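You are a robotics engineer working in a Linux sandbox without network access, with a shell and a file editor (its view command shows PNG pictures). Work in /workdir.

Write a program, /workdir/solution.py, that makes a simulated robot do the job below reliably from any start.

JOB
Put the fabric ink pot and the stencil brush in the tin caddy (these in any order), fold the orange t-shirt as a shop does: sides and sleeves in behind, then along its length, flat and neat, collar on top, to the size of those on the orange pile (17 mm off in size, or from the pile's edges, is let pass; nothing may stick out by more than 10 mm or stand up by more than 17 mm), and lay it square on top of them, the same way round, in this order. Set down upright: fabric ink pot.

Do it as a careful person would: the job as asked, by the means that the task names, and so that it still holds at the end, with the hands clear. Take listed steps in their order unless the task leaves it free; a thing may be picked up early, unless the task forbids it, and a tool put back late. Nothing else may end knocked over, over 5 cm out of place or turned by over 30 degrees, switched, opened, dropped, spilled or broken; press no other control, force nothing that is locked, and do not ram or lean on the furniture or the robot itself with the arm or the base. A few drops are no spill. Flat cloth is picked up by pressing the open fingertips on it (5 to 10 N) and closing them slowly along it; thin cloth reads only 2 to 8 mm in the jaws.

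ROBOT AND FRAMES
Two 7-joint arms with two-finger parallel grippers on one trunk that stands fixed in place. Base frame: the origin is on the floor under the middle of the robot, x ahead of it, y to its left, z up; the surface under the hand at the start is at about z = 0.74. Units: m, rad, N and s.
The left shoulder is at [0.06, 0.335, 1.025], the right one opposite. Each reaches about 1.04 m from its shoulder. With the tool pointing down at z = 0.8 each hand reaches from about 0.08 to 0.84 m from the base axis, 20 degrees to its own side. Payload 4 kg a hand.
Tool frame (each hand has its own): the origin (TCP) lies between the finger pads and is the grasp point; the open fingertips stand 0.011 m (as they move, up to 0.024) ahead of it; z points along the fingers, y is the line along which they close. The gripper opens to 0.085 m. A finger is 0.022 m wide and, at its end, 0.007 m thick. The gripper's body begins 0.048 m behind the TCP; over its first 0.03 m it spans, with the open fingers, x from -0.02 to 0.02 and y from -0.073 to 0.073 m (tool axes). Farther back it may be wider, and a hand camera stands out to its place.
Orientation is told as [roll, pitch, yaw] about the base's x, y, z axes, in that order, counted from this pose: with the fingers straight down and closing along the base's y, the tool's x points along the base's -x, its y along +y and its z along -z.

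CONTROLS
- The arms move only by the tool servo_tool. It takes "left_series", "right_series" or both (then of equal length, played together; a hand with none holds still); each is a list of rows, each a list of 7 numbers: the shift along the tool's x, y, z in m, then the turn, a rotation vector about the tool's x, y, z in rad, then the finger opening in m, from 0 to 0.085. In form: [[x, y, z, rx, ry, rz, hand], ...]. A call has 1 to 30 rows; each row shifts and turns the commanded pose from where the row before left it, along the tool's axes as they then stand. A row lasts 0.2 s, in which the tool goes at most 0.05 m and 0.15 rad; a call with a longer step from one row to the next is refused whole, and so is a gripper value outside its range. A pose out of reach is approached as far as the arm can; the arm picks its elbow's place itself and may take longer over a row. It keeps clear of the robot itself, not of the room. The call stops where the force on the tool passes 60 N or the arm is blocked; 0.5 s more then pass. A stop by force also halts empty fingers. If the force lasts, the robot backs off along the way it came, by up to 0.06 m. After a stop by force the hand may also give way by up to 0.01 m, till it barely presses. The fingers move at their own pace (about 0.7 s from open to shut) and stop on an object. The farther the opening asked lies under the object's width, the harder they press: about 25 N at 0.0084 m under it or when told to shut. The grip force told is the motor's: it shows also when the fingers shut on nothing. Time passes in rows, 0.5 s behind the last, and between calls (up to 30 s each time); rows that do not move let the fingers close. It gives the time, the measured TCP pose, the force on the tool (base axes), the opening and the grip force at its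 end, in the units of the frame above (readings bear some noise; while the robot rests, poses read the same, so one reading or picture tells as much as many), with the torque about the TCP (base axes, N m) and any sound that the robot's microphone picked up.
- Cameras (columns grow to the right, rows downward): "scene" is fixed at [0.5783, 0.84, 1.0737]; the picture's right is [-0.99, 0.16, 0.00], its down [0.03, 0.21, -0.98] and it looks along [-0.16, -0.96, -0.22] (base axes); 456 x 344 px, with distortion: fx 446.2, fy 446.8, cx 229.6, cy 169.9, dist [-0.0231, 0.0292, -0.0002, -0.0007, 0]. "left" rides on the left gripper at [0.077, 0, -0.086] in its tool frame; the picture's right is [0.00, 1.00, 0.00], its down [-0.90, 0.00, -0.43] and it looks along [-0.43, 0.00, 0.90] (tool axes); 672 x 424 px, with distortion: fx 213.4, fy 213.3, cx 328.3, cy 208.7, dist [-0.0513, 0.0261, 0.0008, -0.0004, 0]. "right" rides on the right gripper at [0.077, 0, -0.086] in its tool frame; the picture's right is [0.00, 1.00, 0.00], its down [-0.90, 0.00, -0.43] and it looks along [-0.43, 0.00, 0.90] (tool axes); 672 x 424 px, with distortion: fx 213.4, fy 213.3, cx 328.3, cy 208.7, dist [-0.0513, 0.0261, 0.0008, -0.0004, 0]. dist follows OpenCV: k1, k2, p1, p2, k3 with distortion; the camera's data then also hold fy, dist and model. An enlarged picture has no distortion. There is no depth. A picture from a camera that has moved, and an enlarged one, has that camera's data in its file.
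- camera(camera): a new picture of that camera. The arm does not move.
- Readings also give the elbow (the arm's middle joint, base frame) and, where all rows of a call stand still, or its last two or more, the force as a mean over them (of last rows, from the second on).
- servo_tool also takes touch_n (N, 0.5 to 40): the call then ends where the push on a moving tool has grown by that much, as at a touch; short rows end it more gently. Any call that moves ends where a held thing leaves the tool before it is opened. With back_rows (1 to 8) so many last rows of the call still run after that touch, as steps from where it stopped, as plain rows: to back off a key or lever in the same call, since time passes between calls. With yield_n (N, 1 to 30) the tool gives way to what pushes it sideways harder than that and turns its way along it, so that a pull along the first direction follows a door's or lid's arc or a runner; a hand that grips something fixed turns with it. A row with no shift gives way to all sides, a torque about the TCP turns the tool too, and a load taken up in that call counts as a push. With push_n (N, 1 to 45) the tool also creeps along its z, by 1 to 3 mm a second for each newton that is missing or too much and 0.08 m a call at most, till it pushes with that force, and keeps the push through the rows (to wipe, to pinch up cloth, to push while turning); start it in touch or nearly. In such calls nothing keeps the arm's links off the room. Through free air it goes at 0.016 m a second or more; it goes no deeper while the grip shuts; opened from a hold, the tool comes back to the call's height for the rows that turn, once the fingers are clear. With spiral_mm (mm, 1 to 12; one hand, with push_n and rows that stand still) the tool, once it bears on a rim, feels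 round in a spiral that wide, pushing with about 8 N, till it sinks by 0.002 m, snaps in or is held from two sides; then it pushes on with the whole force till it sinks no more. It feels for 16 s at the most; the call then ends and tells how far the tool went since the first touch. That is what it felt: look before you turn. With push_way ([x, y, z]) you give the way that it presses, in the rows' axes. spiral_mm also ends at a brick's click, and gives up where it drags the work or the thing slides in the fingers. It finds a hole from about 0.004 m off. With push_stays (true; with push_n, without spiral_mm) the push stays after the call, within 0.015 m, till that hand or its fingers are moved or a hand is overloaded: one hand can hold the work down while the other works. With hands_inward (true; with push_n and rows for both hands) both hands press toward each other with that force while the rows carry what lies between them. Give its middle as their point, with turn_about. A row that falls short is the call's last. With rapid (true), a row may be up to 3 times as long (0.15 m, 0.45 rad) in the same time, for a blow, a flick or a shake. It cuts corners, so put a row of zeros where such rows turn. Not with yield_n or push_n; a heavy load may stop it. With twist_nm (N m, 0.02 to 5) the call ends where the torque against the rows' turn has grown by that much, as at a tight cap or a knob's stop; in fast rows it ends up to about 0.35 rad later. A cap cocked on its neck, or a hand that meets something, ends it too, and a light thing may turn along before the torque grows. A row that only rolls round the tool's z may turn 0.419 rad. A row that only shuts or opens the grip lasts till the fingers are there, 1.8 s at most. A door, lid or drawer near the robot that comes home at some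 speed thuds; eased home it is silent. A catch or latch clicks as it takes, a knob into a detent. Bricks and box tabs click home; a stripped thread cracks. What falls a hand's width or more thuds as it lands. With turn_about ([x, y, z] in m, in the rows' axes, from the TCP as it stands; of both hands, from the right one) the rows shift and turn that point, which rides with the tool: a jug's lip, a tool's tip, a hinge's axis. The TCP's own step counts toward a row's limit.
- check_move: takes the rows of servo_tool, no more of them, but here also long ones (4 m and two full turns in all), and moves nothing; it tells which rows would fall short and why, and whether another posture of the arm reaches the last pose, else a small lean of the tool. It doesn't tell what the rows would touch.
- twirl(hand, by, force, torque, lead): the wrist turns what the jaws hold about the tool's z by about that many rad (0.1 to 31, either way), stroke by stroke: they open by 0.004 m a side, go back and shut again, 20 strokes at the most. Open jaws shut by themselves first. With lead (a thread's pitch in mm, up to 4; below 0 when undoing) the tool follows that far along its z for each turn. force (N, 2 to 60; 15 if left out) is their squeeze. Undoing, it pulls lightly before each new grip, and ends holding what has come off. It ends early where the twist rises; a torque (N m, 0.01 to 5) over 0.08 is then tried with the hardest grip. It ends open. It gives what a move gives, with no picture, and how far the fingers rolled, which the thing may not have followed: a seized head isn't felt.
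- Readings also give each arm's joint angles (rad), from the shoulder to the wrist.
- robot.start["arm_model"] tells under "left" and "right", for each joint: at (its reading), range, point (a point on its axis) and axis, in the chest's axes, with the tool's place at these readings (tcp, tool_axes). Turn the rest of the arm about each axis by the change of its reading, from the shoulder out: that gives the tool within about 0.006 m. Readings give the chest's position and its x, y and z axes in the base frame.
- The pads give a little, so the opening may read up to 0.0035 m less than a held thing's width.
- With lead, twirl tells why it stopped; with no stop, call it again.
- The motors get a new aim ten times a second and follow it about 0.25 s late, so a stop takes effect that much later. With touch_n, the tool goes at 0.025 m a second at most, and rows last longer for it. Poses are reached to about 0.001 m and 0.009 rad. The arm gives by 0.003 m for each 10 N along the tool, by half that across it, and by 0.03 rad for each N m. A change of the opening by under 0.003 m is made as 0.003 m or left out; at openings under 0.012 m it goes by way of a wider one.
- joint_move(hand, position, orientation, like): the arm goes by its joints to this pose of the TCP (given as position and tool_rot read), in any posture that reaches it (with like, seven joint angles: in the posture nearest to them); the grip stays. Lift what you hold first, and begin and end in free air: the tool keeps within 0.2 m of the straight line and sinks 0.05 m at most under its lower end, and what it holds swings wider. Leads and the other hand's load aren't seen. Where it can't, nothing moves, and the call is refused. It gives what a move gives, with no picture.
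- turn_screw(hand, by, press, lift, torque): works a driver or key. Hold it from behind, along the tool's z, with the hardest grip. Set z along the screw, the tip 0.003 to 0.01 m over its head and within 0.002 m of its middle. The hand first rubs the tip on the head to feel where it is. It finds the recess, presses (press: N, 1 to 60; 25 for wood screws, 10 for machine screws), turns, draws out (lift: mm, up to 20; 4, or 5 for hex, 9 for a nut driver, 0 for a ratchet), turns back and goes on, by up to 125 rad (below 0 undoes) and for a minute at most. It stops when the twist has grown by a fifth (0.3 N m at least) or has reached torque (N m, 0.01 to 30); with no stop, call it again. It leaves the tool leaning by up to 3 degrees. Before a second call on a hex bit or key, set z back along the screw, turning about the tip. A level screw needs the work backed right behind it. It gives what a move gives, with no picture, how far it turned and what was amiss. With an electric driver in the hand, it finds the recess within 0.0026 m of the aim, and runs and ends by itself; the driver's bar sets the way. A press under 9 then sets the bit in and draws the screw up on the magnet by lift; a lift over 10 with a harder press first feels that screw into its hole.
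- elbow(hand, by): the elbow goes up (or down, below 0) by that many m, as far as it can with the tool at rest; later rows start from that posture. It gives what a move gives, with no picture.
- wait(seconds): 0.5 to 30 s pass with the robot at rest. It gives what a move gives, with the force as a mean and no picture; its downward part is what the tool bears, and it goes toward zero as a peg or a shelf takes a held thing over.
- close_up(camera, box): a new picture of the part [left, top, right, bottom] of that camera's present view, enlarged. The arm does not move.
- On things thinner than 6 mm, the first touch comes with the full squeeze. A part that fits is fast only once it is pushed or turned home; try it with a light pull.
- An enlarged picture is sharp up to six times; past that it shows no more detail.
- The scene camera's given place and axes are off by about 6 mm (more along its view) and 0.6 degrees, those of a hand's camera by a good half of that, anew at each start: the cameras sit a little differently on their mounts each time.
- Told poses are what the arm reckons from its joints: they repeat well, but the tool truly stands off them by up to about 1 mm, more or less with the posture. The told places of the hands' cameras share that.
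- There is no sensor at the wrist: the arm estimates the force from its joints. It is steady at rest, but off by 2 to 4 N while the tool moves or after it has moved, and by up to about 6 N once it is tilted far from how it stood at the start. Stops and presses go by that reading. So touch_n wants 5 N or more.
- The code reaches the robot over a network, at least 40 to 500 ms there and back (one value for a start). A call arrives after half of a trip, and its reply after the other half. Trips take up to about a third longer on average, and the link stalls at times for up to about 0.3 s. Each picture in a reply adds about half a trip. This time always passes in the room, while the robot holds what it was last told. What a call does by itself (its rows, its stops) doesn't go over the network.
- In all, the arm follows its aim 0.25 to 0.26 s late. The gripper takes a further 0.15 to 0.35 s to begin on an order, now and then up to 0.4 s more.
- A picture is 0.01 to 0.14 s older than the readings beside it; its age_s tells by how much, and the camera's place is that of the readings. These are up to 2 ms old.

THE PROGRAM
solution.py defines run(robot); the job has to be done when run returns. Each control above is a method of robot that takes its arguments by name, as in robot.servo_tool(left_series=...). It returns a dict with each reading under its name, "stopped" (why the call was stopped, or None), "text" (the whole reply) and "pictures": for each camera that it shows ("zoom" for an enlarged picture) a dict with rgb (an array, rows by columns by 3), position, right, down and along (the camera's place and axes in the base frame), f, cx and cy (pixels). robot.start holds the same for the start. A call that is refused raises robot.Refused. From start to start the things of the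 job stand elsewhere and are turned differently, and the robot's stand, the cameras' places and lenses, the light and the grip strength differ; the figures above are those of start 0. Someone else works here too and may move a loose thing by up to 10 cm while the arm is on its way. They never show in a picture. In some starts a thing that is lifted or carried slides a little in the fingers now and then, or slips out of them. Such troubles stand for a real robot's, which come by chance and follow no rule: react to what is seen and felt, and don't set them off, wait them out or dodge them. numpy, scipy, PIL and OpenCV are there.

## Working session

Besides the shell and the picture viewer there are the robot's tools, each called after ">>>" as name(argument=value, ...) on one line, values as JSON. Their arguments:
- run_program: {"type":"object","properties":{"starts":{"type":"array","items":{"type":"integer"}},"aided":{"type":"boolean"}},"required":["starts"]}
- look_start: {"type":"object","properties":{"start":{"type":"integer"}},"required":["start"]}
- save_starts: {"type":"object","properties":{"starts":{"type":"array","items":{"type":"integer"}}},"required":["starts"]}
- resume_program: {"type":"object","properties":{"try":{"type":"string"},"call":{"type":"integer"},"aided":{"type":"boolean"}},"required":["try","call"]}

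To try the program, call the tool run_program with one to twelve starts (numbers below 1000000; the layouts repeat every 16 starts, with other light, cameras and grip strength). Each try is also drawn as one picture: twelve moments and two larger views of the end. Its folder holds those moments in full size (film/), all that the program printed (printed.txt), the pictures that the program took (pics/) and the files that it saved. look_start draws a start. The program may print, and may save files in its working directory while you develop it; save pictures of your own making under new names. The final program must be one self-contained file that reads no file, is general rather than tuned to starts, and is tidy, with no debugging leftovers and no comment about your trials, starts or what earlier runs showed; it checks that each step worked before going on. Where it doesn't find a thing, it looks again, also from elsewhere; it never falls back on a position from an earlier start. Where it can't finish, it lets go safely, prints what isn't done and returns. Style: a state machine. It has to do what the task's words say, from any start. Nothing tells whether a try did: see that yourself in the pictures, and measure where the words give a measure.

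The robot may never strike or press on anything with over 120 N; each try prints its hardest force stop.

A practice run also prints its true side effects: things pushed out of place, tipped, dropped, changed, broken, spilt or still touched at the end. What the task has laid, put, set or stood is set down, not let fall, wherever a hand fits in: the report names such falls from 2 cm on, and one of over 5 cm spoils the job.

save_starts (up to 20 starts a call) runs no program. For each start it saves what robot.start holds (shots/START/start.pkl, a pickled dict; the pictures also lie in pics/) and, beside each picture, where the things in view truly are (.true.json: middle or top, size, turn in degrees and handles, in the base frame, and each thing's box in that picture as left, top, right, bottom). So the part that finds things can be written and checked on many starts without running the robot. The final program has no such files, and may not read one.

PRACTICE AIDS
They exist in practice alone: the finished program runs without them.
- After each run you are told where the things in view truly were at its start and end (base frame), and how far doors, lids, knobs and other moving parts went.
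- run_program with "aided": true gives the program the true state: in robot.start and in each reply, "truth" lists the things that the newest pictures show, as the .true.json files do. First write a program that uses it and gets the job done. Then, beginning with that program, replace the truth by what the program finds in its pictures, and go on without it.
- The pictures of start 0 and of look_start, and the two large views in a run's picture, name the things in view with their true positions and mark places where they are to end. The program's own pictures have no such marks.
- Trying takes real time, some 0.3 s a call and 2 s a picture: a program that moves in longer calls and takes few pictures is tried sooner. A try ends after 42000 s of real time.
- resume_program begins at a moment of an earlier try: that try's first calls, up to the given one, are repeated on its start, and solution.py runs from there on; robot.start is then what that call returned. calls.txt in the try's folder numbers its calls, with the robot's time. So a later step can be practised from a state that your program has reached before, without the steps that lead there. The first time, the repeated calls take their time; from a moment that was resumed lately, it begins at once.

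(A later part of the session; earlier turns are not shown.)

```bash
cd /workdir; ls; cat build.sh; wc -l src/* dev/*
```

```text
build.sh
dev
pics
runs
shots
solution.py
src
start0
tmp
#!/bin/sh
# build.sh [dev]: solution.py from src/ (with the logging hook if "dev")
cd /workdir; cat src/p1_base.py src/p2_view.py src/p3_find.py src/p4_arms.py src/p5_job.py > tmp/final.py
if [ "$1" = dev ]; then cat tmp/final.py dev/hook.py $2 > solution.py; else cp tmp/final.py solution.py; fi
    85 src/p1_base.py
   181 src/p2_view.py
   213 src/p3_find.py
   160 src/p4_arms.py
   440 src/p5_job.py
    24 dev/e1.py
    68 dev/e10.py
    76 dev/e11.py
    28 dev/e12.py
    34 dev/e2.py
    24 dev/e3.py
    34 dev/e4.py
    44 dev/e5.py
    83 dev/e6.py
    46 dev/e7.py
    67 dev/e8.py
    92 dev/e9.py
    17 dev/ev.py
    29 dev/kin.py
   122 dev/lib0.py
    13 dev/mont.py
    31 dev/offline.py
    74 dev/sim.py
    28 dev/util.py
  2013 total
```

```bash
cd /workdir; cat src/p1_base.py src/p2_view.py
```

```text
"""Put the ink pot and the stencil brush in the caddy, fold the t-shirt and lay it on the pile.

The job is a state machine (class Job). All places come from the hand cameras.
Lengths are in metres. Angles are in degrees, except where the robot reads or is told them.
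"""
from dataclasses import dataclass, replace
from typing import NamedTuple

import cv2
import numpy as np
from scipy.optimize import least_squares, minimize
from scipy.spatial import cKDTree
from scipy.spatial.transform import Rotation

HANDS = ("left", "right")
TABLE_Z = 0.74
CLOTH_Z = TABLE_Z + 0.005                    # top of the shirt as it lies open
OPEN = 0.085
TIP_AHEAD = 0.0225                           # fingertips ahead of the TCP, jaws nearly shut
FINGER_HALF_WIDTH = 0.011
CAMERA_IN_TOOL = np.array([0.077, 0.0, -0.086])
FINGERS_DOWN = np.diag([-1.0, 1.0, -1.0])    # tool axes at roll = pitch = yaw = 0
UP = np.array([0.0, 0.0, 1.0])


class Trouble(Exception):
    """A step did not work."""


# ---------------------------------------------------------------- geometry

def about(axis, angle):
    return Rotation.from_euler(axis, angle, degrees=True).as_matrix()


def heading(angle):
    return about("z", angle)[:, 0]


def azimuth(vector):
    return float(np.degrees(np.arctan2(vector[1], vector[0])))


def wrap(angle, period=360.0):
    return (angle + period / 2) % period - period / 2


def hand_axes(turn=0.0, lean=0.0, tilt=0.0, flipped=False):
    """Tool axes with the fingers down and the camera on the side that `turn` points to.

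    The hand leans back from that side by `lean` (about the line along which the jaws close) and
    sideways by `tilt`. `flipped` puts the camera on the side that the hand leans to.
    """
    spin = about("z", 0 if flipped else 180)
    return about("z", turn) @ about("x", tilt) @ about("y", -lean) @ spin @ FINGERS_DOWN


@dataclass(frozen=True)
class Frame:
    """A place and a direction on the table: u runs along the direction, v to the left of it."""
    x: float
    y: float
    yaw: float = 0.0

    def point(self, u=0.0, v=0.0, z=0.0):
        return np.array([self.x, self.y, z]) + about("z", self.yaw) @ [u, v, 0.0]

    def moved(self, u=0.0, v=0.0, turn=0.0):
        x, y, _ = self.point(u, v)
        return Frame(x, y, self.yaw + turn)

    def local(self, points):
        return (np.asarray(points)[..., :2] - [self.x, self.y]) @ about("z", self.yaw)[:2, :2]

    def grid(self, us, vs, z):
        """Points of the base frame for all pairs of u (rows) and v (columns)."""
        axes = about("z", self.yaw)
        return self.point(z=z) + us[:, None, None] * axes[:, 0] + vs[None, :, None] * axes[:, 1]


def robust_line(s, t):
    """Offset and slope of the line t = offset + slope * s, with little regard for outliers."""
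    fit = least_squares(lambda c: c[0] + c[1] * s - t, [np.median(t), 0.0], loss="soft_l1", f_scale=0.001)
    return fit.x


# ---------------------------------------------------------------- pictures

FINGER_SLOPE = 0.09      # below this slope of a ray, the hand's own fingers stand in the picture
PALM_SLOPE = 0.5         # and below this one the gap between them ends


class View:
    """A hand camera's picture, its pixels sorted by colour, and its place in the base frame."""

    def __init__(self, hand, picture, opening, mount):
        self.hand = hand
        self.mount = mount
        self.told_position = np.array(picture["position"], float)
        self.told_axes = np.column_stack([picture["right"], picture["down"], picture["along"]])
        self.focal = np.array([picture["f"], picture.get("fy", picture["f"])], float)
        self.centre = np.array([picture["cx"], picture["cy"]], float)
        self.dist = np.array(picture.get("dist", np.zeros(5)), float)

        rgb = cv2.GaussianBlur(np.asarray(picture["rgb"], np.float32), (0, 0), 0.8) + 6
        red, green, blue = np.moveaxis(rgb, 2, 0)
        rows, columns = np.indices(red.shape)
        across = np.abs(columns - self.centre[0]) / self.focal[0]
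        below = (rows - self.centre[1]) / self.focal[1]
        between_fingers = (across < opening / 0.24 - 0.06) & (below < PALM_SLOPE)
        self.clear = (below < FINGER_SLOPE) | between_fingers

        self.redness = np.log(red / green)
        warmth = np.log(red / blue)
        cloth = (self.redness > 0.36) & (warmth > 0.8) & self.clear
        seen = cloth.sum() > 500
        self.cloth_redness = np.median(self.redness[cloth]) - 0.18 if seen else 0.32
        cloth_green = np.median(green[cloth]) if seen else 0.65 * np.median(green[self.clear])
        shade = np.log(green / cloth_green)
        blue = (warmth < -0.2) & self.clear
        beside_blue = cv2.dilate(blue.astype(np.uint8), np.ones((5, 5), np.uint8)) > 0
        dark = (warmth < 0.45) & (shade < -0.3) & self.clear
        self.masks = {
            "blue": blue,
            "bluish": ((warmth < -0.1) | (beside_blue & (warmth < 0.12)) | (dark & (warmth < 0.2))) & self.clear,
            "dark": dark & ~beside_blue,
            "grey": (warmth < 0.24) & (shade < 0.5) & self.clear,
            "warm": (warmth > 0.27) & self.clear,
        }

    def pose(self, mount=None):
        """The camera's place and axes, with the turn and shift on its mount allowed for."""
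        mount = self.mount if mount is None else mount
        return self.told_position + self.told_axes @ mount[3:], self.told_axes @ cv2.Rodrigues(mount[:3])[0]

    def project(self, points):
        position, axes = self.pose()
        seen = (np.asarray(points) - position) @ axes
        x, y = np.moveaxis(seen[..., :2] / np.maximum(seen[..., 2:], 1e-3), -1, 0)
        k1, k2, p1, p2, k3 = self.dist
        r2 = np.minimum(x * x + y * y, 6.0)
        gain = 1 + r2 * (k1 + r2 * (k2 + r2 * k3))
        bent = [x * gain + 2 * p1 * x * y + p2 * (r2 + 2 * x * x), y * gain + p1 * (r2 + 2 * y * y) + 2 * p2 * x * y]
        return np.clip(np.stack(bent, -1) * self.focal + self.centre, -5000, 5000)

    def ground(self, pixels, z, mount=None):
        """Where the rays of these pixels meet the level z."""
        position, axes = self.pose(mount)
        bent = ((np.asarray(pixels, float) - self.centre) / self.focal).reshape(-1, 1, 2)
        slopes = cv2.undistortPoints(bent, np.eye(3), self.dist).reshape(-1, 2)
        rays = np.column_stack([slopes, np.ones(len(slopes))]) @ axes.T
        return position + rays * ((z - position[2]) / np.minimum(rays[:, 2], -1e-3))[:, None]

    def sample(self, image, points):
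        """The values of a picture-sized array at a grid of points; zero outside the picture."""
        pixels = self.project(points).astype(np.float32)
        return cv2.remap(image.astype(np.float32), pixels[..., 0], pixels[..., 1], cv2.INTER_LINEAR)

    def cloth_outlines(self, z):
        """The orange patches, largest first, as (outline at level z, whether it is wholly in view)."""
        scale = 3
        fine = cv2.resize(self.redness * self.clear, None, fx=scale, fy=scale, interpolation=cv2.INTER_LINEAR)
        mask = cv2.morphologyEx((fine > self.cloth_redness).astype(np.uint8), cv2.MORPH_OPEN, np.ones((5, 5), np.uint8))
        inner = cv2.erode(self.clear.astype(np.uint8), np.ones((5, 5), np.uint8), borderValue=0)
        patches = []
        for contour in cv2.findContours(mask, cv2.RETR_EXTERNAL, cv2.CHAIN_APPROX_NONE)[0]:
            if len(contour) > 100 * scale:
                pixels = contour[:, 0]
                whole = inner[pixels[:, 1] // scale, pixels[:, 0] // scale].all()
                patches.append((self.ground((pixels + 0.5) / scale - 0.5, z)[:, :2], whole))
        return sorted(patches, key=lambda patch: -area(patch[0]))

    def cloth_at(self, point, z):
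        """The outline of the orange patch with its middle near this point, if it is wholly in view."""
        for outline, whole in self.cloth_outlines(z):
            if whole and np.linalg.norm(middle(convex(outline)) - point[:2]) < 0.1:
                return outline
        return None


def area(outline):
    return cv2.contourArea(outline.astype(np.float32))


def middle(outline):
    moments = cv2.moments(outline.astype(np.float32))
    return np.array([moments["m10"], moments["m01"]]) / moments["m00"]


def convex(outline):
    """The convex hull of an outline, with a point at every millimetre."""
    corners = cv2.convexHull(outline.astype(np.float32))[:, 0].astype(float)
    return np.vstack([np.linspace(a, b, int(np.linalg.norm(b - a) / 0.001) + 1, endpoint=False)
                      for a, b in zip(corners, np.roll(corners, -1, axis=0))])


def match_features(first, second, outline, z, patch=20, reach=30):
    """Pairs of pixels in two views that show the same spots of the cloth inside an outline."""
    step, margin = 0.001, (patch + reach + 8) * 0.001
    low, high = outline.min(0) - margin, outline.max(0) + margin
    points = Frame(0, 0).grid(np.arange(low[0], high[0], step), np.arange(low[1], high[1], step), z)
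    plans = [view.sample(np.minimum(view.redness, view.cloth_redness + 0.12), points) for view in (first, second)]
    box = np.ones((2 * patch + 3,) * 2, np.uint8)
    usable = [cv2.erode((view.sample(view.clear, points) > 0.99).astype(np.uint8), box) for view in (first, second)]
    region = np.zeros(points.shape[:2], np.uint8)
    cv2.fillPoly(region, [np.round((outline - low) / step)[:, ::-1].astype(np.int32)], 1)
    region = cv2.dilate(region, np.ones((7, 7), np.uint8)) & usable[0]
    corners = cv2.goodFeaturesToTrack(plans[0], 60, 0.03, 12, mask=region, blockSize=15)
    here, there = [], []
    for column, row in [] if corners is None else corners[:, 0].astype(int):
        template = plans[0][row - patch:row + patch + 1, column - patch:column + patch + 1]
        size = patch + reach
        score = cv2.matchTemplate(plans[1][row - size:row + size + 1, column - size:column + size + 1],
                                  template, cv2.TM_CCOEFF_NORMED)
        i, j = np.unravel_index(score.argmax(), score.shape)
        if score[i, j] > 0.85 and 0 < min(i, j) and max(i, j) < 2 * reach and usable[1][row + i - reach, column + j - reach]:
            shift = [i - reach + peak_offset(score[i - 1:i + 2, j]), j - reach + peak_offset(score[i, j - 1:j + 2]), 0]
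            here.append(points[row, column])
            there.append(points[row, column] + step * np.array(shift))
    return first.project(np.reshape(here, (-1, 3))), second.project(np.reshape(there, (-1, 3)))


def peak_offset(three):
    return 0.5 * (three[0] - three[2]) / min(three[0] - 2 * three[1] + three[2], -1e-9)


def fit_mounts(views, outline):
    """How each camera truly sits on its mount, such that all views agree on the flat shirt.

    Returns the corrections by hand and the disagreement that is left.
    """
    pairs = [(a, b, *match_features(a, b, outline, CLOTH_Z)) for i, a in enumerate(views) for b in views[i + 1:]]
    pairs = [pair for pair in pairs if len(pair[2]) >= 5]
    if len(pairs) < len(views):
        raise Trouble("too little of the shirt is seen to true the cameras")
    spread = np.tile([0.006] * 3 + [0.0035] * 3, 2)

    def mounts_of(x):
        return dict(zip(HANDS, np.split(x * spread, 2)))

    def gaps(x):
        mounts = mounts_of(x)
        return np.concatenate([(a.ground(p, CLOTH_Z, mounts[a.hand]) - b.ground(q, CLOTH_Z, mounts[b.hand]))[:, :2].ravel()
                               for a, b, p, q in pairs])

    fit = least_squares(lambda x: np.r_[gaps(x) / 0.001, x], np.zeros(12), loss="soft_l1")
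    return mounts_of(fit.x), float(np.median(np.abs(gaps(fit.x))))


def height_of_cloth(first, second, outline):
    """The level at which two views agree best on the cloth inside an outline."""
    centre, half = middle(outline), 0.42 * np.ptp(outline, axis=0)
    spans = [np.arange(-h, h, 0.002) for h in half]

    def likeness(z):
        points = Frame(*centre).grid(*spans, z)
        both = np.minimum(first.sample(first.clear, points), second.sample(second.clear, points)) > 0.99
        if both.mean() < 0.5:
            return 0.0
        return np.corrcoef(*(view.sample(view.redness, points)[both] for view in (first, second)))[0, 1]

    level = max(np.arange(TABLE_Z, TABLE_Z + 0.12, 0.001), key=likeness)
    if likeness(level) < 0.7:
        raise Trouble("the top of the pile is not seen from two sides")
    return float(level)
```

```bash
cd /workdir; cat src/p3_find.py
```

```text
# ---------------------------------------------------------------- the shirt, the pile and the caddy

@dataclass(frozen=True)
class Panel:
    """A flat thing: its frame lies in its middle, with u along its length."""
    frame: Frame
    length: float
    width: float
    top: float = CLOTH_Z

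    @property
    def foot(self):
        """Its frame, moved to the middle of the end where u is least."""
        return self.frame.moved(u=-self.length / 2)

    def distance(self, point):
        """How far a point lies outside it, seen from above; below zero inside."""
        return float(np.max(np.abs(self.frame.local(point)) - [self.length / 2, self.width / 2]))


def measure_shirt(outline):
    """The open shirt as a panel as wide as its body, with u from the hem to the collar."""
    points = outline[::3]
    tree = cKDTree(outline)
    centre = Frame(*middle(outline))

    def lopsidedness(x):
        frame = centre.moved(turn=x[0]).moved(v=x[1] / 100)
        mirrored = frame.local(points) * [1, -1] @ about("z", frame.yaw)[:2, :2].T + [frame.x, frame.y]
        return np.minimum(tree.query(mirrored)[0], 0.02).mean()

    rough = min(range(-90, 90, 3), key=lambda turn: lopsidedness([turn, 0]))
    fit = minimize(lopsidedness, [rough, 0], method="Nelder-Mead",
                   options={"initial_simplex": [[rough, 0], [rough + 1, 0], [rough, 0.3]], "xatol": 0.01})
    frame = centre.moved(turn=fit.x[0]).moved(v=fit.x[1] / 100)
    u, v = frame.local(outline).T
    if u[np.abs(v).argmax()] < 0:            # the sleeves are at the collar's end
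        frame, u, v = frame.moved(turn=180), -u, -v
    hem = np.median(u[(u < 0) & (np.abs(v) < 0.1)])
    body = (u > hem + 0.02) & (u < hem + 0.15)
    shirt = Panel(frame.moved(u=(hem + u.max()) / 2), u.max() - hem, 2 * np.median(np.abs(v[body])))
    return shirt if fit.fun < 0.005 and 0.3 < shirt.length < 0.6 and np.ptp(v) > shirt.width + 0.05 else None


def side_line(outline, frame, side, span):
    """The edge on one side (1 left, -1 right) of a frame's u axis as a line v = offset + slope * u."""
    u, v = frame.local(outline).T
    chosen = (u > span[0]) & (u < span[1]) & (side * v > 0)
    if chosen.sum() < 20:
        raise Trouble("an edge of the cloth is not where it should be")
    return robust_line(u[chosen], v[chosen])


def midline(outline, yaw):
    """A frame on the line midway between the side edges of folded cloth, and the width there."""
    frame = Frame(*middle(outline), yaw)
    for _ in range(2):
        u = frame.local(outline)[:, 0]
        left, right = (side_line(outline, frame, side, (u.min() + 0.025, u.max() - 0.04)) for side in (1, -1))
        frame = frame.moved(v=(left[0] + right[0]) / 2, turn=np.degrees(left[1] + right[1]) / 2)
    return frame, left[0] - right[0]


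def measure_strip(outline, yaw):
    """The shirt with both sides folded in, with u from the hem to the collar."""
    frame, width = midline(outline, yaw)
    u, v = frame.local(outline).T
    hem = np.median(u[(u < 0) & (np.abs(v) < 0.4 * width)])
    return Panel(frame.moved(u=(hem + u.max()) / 2), u.max() - hem, width)


def measure_stack(outline, yaw, top):
    """The box round a folded shirt, whose print may reach its edge; u runs about along `yaw`."""
    outline = convex(outline)
    frame, _ = midline(outline, yaw)
    seen = frame.local(outline)
    return Panel(frame.moved(*(seen.min(0) + seen.max(0)) / 2), *np.ptp(seen, axis=0), top)


CADDY = Panel(Frame(0, 0), length=0.12, width=0.17, top=TABLE_Z + 0.03)
CADDY_FLOOR_Z = TABLE_Z + 0.003
CADDY_WALL = 0.007


def find_caddy(view, near, reach):
    """The grey rectangle of the caddy's size with wood around it, within `reach` of a frame."""
    step, border = 0.002, 0.014
    inside = np.ones((round(CADDY.length / step), round(CADDY.width / step)), np.float32)
    inside = np.pad(inside, round(border / step))
    ring = 1 - inside
    span = np.arange(-reach - 0.1, reach + 0.1, step)

    def best_at(turn):
        frame = Frame(near.x, near.y, turn)
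        points = frame.grid(span, span, CADDY.top)
        grey, wood, clear = (view.sample(mask, points) for mask in (view.masks["grey"], view.masks["warm"], view.clear))

        def total(image, kernel):
            return cv2.matchTemplate(image, kernel, cv2.TM_CCORR) / kernel.sum()

        filled = total(clear - 2 * wood, inside) / np.maximum(total(clear, inside), 0.6)
        framed = total(wood - grey, ring) / np.maximum(total(clear, ring), 0.5)
        score = (filled + framed) / 2 * (total(grey, inside) > 0.25)
        i, j = np.unravel_index(score.argmax(), score.shape)
        offset = span[0] + step * (np.array([i, j]) + (np.array(inside.shape) - 1) / 2)
        return score[i, j], frame.moved(*offset)

    def best_of(turns):
        return max((best_at(turn) for turn in turns), key=lambda found: found[0])

    score, frame = best_of(best_of(range(-90, 90, 10))[1].yaw + np.arange(-6, 7, 1.5))
    return replace(CADDY, frame=frame) if score > 0.6 else None


# ---------------------------------------------------------------- the pot and the brush

@dataclass(frozen=True)
class Kind:
    """A round thing, known in a picture by one part of one colour."""
    name: str
    height: float
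    radius: float
    core: str                # the View's mask that shows the core of that part
    colour: str              # and the one that shows all of it
    profile: tuple           # that part: (distance from the thing's middle along its axis, radius)
    hold: float              # where along its axis it is gripped


POT = Kind("fabric ink pot", 0.052, 0.024, "dark", "dark", ((0.015, 0.0235), (0.026, 0.0235)), 0.012)
BRUSH = Kind("stencil brush", 0.094, 0.012, "blue", "bluish",
             ((-0.006, 0.011), (0.012, 0.012), (0.043, 0.008), (0.047, 0.005)), 0.012)


@dataclass(frozen=True)
class Thing:
    """A pot or brush on the table. When it lies, the frame's u runs from its foot to its top."""
    kind: Kind
    frame: Frame
    upright: bool

    def point(self, along=0.0):
        if self.upright:
            return self.frame.point(z=TABLE_Z + self.kind.height / 2 + along)
        return self.frame.point(u=along, z=TABLE_Z + self.kind.radius)

    def surface(self):
        """Points all over the coloured part."""
        angles = np.linspace(0, 2 * np.pi, 20, endpoint=False)[:, None]
        first = heading(self.frame.yaw) if self.upright else UP
        circle = np.cos(angles) * first + np.sin(angles) * heading(self.frame.yaw + 90)
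        return np.vstack([self.point(along) + radius * circle for along, radius in self.kind.profile])


def agreement(thing, view):
    """Overlap (0 to 1) of the thing's coloured part with that colour in the picture."""
    hull = cv2.convexHull(view.project(thing.surface()).astype(np.float32))[:, 0]
    border = 0.2 * np.sqrt(area(hull)) + 2
    low = np.maximum(hull.min(0) - border, 0).astype(int)
    high = np.minimum(hull.max(0) + border + 1, view.clear.shape[::-1]).astype(int)
    if (high - low).min() < 4:
        return 0.0
    size, scale = high - low, 4
    fine = np.zeros(size[::-1] * scale, np.uint8)
    cv2.fillConvexPoly(fine, np.round(((hull - low + 0.5) * scale - 0.5) * 16).astype(np.int32), 255, shift=4)
    window = np.s_[low[1]:high[1], low[0]:high[0]]
    model = cv2.resize(fine, tuple(map(int, size)), interpolation=cv2.INTER_AREA) / 255 * view.clear[window]
    if model.sum() < 0.6 * area(hull) + 1:
        return 0.0
    seen = view.masks[thing.kind.colour][window]
    return np.minimum(model, seen).sum() / np.maximum(model, seen).sum()


def mean_agreement(thing, views):
    """The agreement in the two views that show the thing best."""
    return np.mean(sorted(agreement(thing, view) for view in views)[-2:])


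def guesses(kind, view):
    """For each patch of the right colour and about the right size, the poses that could show so."""
    mask = cv2.morphologyEx(view.masks[kind.core].astype(np.uint8), cv2.MORPH_OPEN, np.ones((3, 3), np.uint8))
    _, _, stats, centres = cv2.connectedComponentsWithStats(mask)
    along = np.mean([ring[0] for ring in kind.profile])
    for size, centre in zip(stats[1:, cv2.CC_STAT_AREA], centres[1:]):
        for upright, yaw in [(True, 0)] + [(False, yaw) for yaw in range(0, 360, 20)]:
            offset = Thing(kind, Frame(0, 0, yaw), upright).point(along)
            x, y, _ = view.ground([centre], offset[2])[0] - offset
            thing = Thing(kind, Frame(x, y, yaw), upright)
            if not 0.25 < size / (area(cv2.convexHull(view.project(thing.surface()).astype(np.float32))) + 1) < 4:
                break
            yield thing


def settle(thing, views):
    """The pose near this one that agrees best with the views."""
    def posed(x):
        turn = 0 if thing.upright else 3 * x[2]
        return replace(thing, frame=thing.frame.moved(x[0] / 1000, x[1] / 1000, turn))

    fit = minimize(lambda x: -mean_agreement(posed(x), views), np.zeros(3), method="Nelder-Mead",
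                   options={"initial_simplex": np.vstack([np.zeros(3), 3 * np.eye(3)]), "xatol": 0.2, "fatol": 0.002})
    return -fit.fun, posed(fit.x)


def find_thing(kind, views, near, reach, upright=None):
    """The pot or brush within `reach` of a point, as all these views show it; None if they don't."""
    found = [thing for view in views for thing in guesses(kind, view)
             if np.linalg.norm(thing.point()[:2] - near[:2]) < reach and upright in (None, thing.upright)]
    found.sort(key=lambda thing: -mean_agreement(thing, views))
    best = [thing for thing in found if thing.upright][:2] + [thing for thing in found if not thing.upright][:4]
    score, thing = max((settle(thing, views) for thing in best), key=lambda fit: fit[0], default=(0, None))
    return thing if score > 0.55 else None
```

```bash
cd /workdir; cat src/p4_arms.py
```

```text
# ---------------------------------------------------------------- the arms

class Aim(NamedTuple):
    """Where a hand is to go; what is None stays as it is."""
    position: np.ndarray = None
    axes: np.ndarray = None
    opening: float = None


def tips_at(point, axes, opening=None):
    """The aim that brings the fingertips to a point; a leaning finger's lower corner to its level."""
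    corner = FINGER_HALF_WIDTH * abs(axes[2, 0])
    return Aim(point + corner * UP - TIP_AHEAD * axes[:, 2], axes, opening)


def camera_over(point, height, turn=0.0, lean=5.5):
    """The aim that centres the part of a hand's picture that is clear of the fingers on a point.

    With the usual lean the camera then stands right over the point; with more it stands back.
    """
    axes = hand_axes(turn, lean)
    back = height * (np.tan(np.radians(19.5 + lean)) - np.tan(np.radians(30.5 - lean))) / 2
    camera = np.array([point[0], point[1], TABLE_Z + height]) - back * heading(turn)
    return Aim(camera - axes @ CAMERA_IN_TOOL, axes, OPEN)


def jaws(opening, hands=HANDS, rows=1):
    return {**{hand: Aim(opening=opening) for hand in hands}, "rows": rows}


class Arms:
    """Moves the hands through stations: dicts of an Aim for each hand, and maybe "step" or "rows"."""

    def __init__(self, robot):
        self.robot = robot
        self.readings = dict(robot.start)
        self.asked = {hand: min(OPEN, robot.start[hand + "_grip_width"]) for hand in HANDS}
        self.mounts = {hand: np.zeros(6) for hand in HANDS}

    def call(self, control, **arguments):
        try:
            reply = getattr(self.robot, control)(**arguments)
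        except self.robot.Refused as refusal:
            raise Trouble(f"{control} was refused: {refusal}") from refusal
        self.readings.update(reply)
        return reply

    def aim(self, hand):
        """The hand as it stands."""
        axes = Rotation.from_euler("xyz", self.readings[hand + "_tool_rot"]).as_matrix() @ FINGERS_DOWN
        return Aim(np.array(self.readings[hand + "_position"], float), axes, self.asked[hand])

    def width(self, hand):
        return self.readings[hand + "_grip_width"]

    def holds(self, hand):
        return self.width(hand) > self.asked[hand] + 0.002

    def look(self, hand):
        picture = self.call("camera", camera=hand)["pictures"][hand]
        return View(hand, picture, self.width(hand), self.mounts[hand])

    def poses_through(self, stations, step):
        """For each row, the aims of the hands that the stations name."""
        now = {hand: self.aim(hand) for hand in HANDS if any(hand in station for station in stations)}
        poses = []
        for station in stations:
            goal = {hand: Aim(*(old if new is None else new for old, new in zip(aim, station.get(hand, Aim()))))
                    for hand, aim in now.items()}
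            turns = {hand: Rotation.from_matrix(now[hand].axes.T @ goal[hand].axes).as_rotvec() for hand in now}
            needs = [np.linalg.norm(goal[hand].position - now[hand].position) / station.get("step", step) for hand in now]
            needs += [np.linalg.norm(turn) / 0.13 for turn in turns.values()]
            count = max(station.get("rows", 1), int(np.ceil(max(needs) - 1e-6)))
            for share in np.arange(1, count + 1) / count:
                poses.append({hand: Aim(aim.position + share * (goal[hand].position - aim.position),
                                        aim.axes @ Rotation.from_rotvec(share * turns[hand]).as_matrix(),
                                        aim.opening + share * (goal[hand].opening - aim.opening))
                              for hand, aim in now.items()})
            now = goal
        return poses

    def play(self, poses, **options):
        """Sends the poses as rows. Returns why the robot stopped, or None."""
        last = {hand: self.aim(hand) for hand in poses[0]}
        for first in range(0, len(poses), 30):
            series = {hand + "_series": [] for hand in last}
            for pose in poses[first:first + 30]:
                for hand, aim in pose.items():
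                    shift = last[hand].axes.T @ (aim.position - last[hand].position)
                    turn = Rotation.from_matrix(last[hand].axes.T @ aim.axes).as_rotvec()
                    self.asked[hand] = float(np.clip(aim.opening, 0.0, OPEN))
                    series[hand + "_series"].append([*shift.tolist(), *turn.tolist(), self.asked[hand]])
                    last[hand] = aim
            stopped = self.call("servo_tool", **series, **options)["stopped"]
            if stopped:
                return stopped
        return None

    def miss(self, pose):
        return max(np.linalg.norm(self.aim(hand).position - aim.position) for hand, aim in pose.items())

    def move(self, *stations, step=0.04):
        """Goes through the stations and comes to rest at the last."""
        poses = self.poses_through((*stations, {"rows": 2}), step)
        stopped = self.play(poses)
        if stopped or self.miss(poses[-1]) > 0.015:
            raise Trouble(stopped or "a hand did not get where it was sent")

    def feel(self, station, force):
        """Goes slowly toward a station until a hand touches something. Returns the way that is left."""
        poses = self.poses_through([station], 0.005)
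        self.play(poses, touch_n=force)
        return self.miss(poses[-1])

    def press(self, *stations, force):
        stopped = self.play(self.poses_through(stations, 0.04), push_n=force)
        if stopped:
            raise Trouble(stopped)

    def forward(self, hand, angles):
        """The TCP, the tool's axes and a point on each joint, at these joint angles."""
        model = self.robot.start["arm_model"][hand]
        axes, shift, joints = np.eye(3), np.array(self.robot.start["chest position"], float), []
        for angle, at, point, axis in zip(angles, model["at"], np.array(model["point"]), np.array(model["axis"])):
            joints.append(axes @ point + shift)
            turn = cv2.Rodrigues(axis * (angle - at))[0]
            shift, axes = shift + axes @ (point - turn @ point), axes @ turn
        return axes @ model["tcp"] + shift, axes @ np.array(model["tool_axes"]).T, np.array(joints)

    def shoulder(self, hand):
        return self.forward(hand, self.readings[hand + "_joint angles"])[2][1]

    def reaches(self, hand, aim):
        """Whether the wrist can stand where this aim needs it with the elbow still bent."""
        tcp, _, joints = self.forward(hand, self.readings[hand + "_joint angles"])
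        shoulder, elbow, wrist = joints[[1, 3, 5]]
        needed = aim.position - np.linalg.norm(tcp - wrist) * aim.axes[:, 2]
        return np.linalg.norm(needed - shoulder) < np.linalg.norm(elbow - shoulder) + np.linalg.norm(wrist - elbow) - 0.02

    def swing(self, hand, aim, elbow_out=0.0):
        """Goes to an aim by the joints, in the elbow-up posture, swivelled outward by `elbow_out`."""
        swivel = np.radians(elbow_out if hand == "left" else -elbow_out)

        def error(angles):
            tcp, axes, joints = self.forward(hand, angles)
            reach = (joints[5] - joints[1]) / np.linalg.norm(joints[5] - joints[1])
            side = np.cross(UP, reach) / np.linalg.norm(np.cross(UP, reach))
            elbow = joints[3] - joints[1]
            return np.r_[tcp - aim.position, 0.3 * cv2.Rodrigues(axes.T @ aim.axes)[0].ravel(),
                         0.1 * (np.arctan2(elbow @ side, elbow @ np.cross(reach, side)) - swivel)]

        limits = [-3, -2.1, -3, 0.05, -3, 0.02, -6], [3, 2.1, 3, 2.5, 3, 2.0, 6]
        like = wrap(least_squares(error, [0, 0.7, 0, 1.4, 0, 1.0, 0], bounds=limits, max_nfev=60).x, 2 * np.pi)
        orientation = Rotation.from_matrix(aim.axes @ FINGERS_DOWN).as_euler("xyz")
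        stopped = self.call("joint_move", hand=hand, position=aim.position.tolist(),
                            orientation=orientation.tolist(), like=like.tolist())["stopped"]
        if stopped or self.miss({hand: aim}) > 0.015:
            raise Trouble(stopped or "a hand did not get where it was sent")
```

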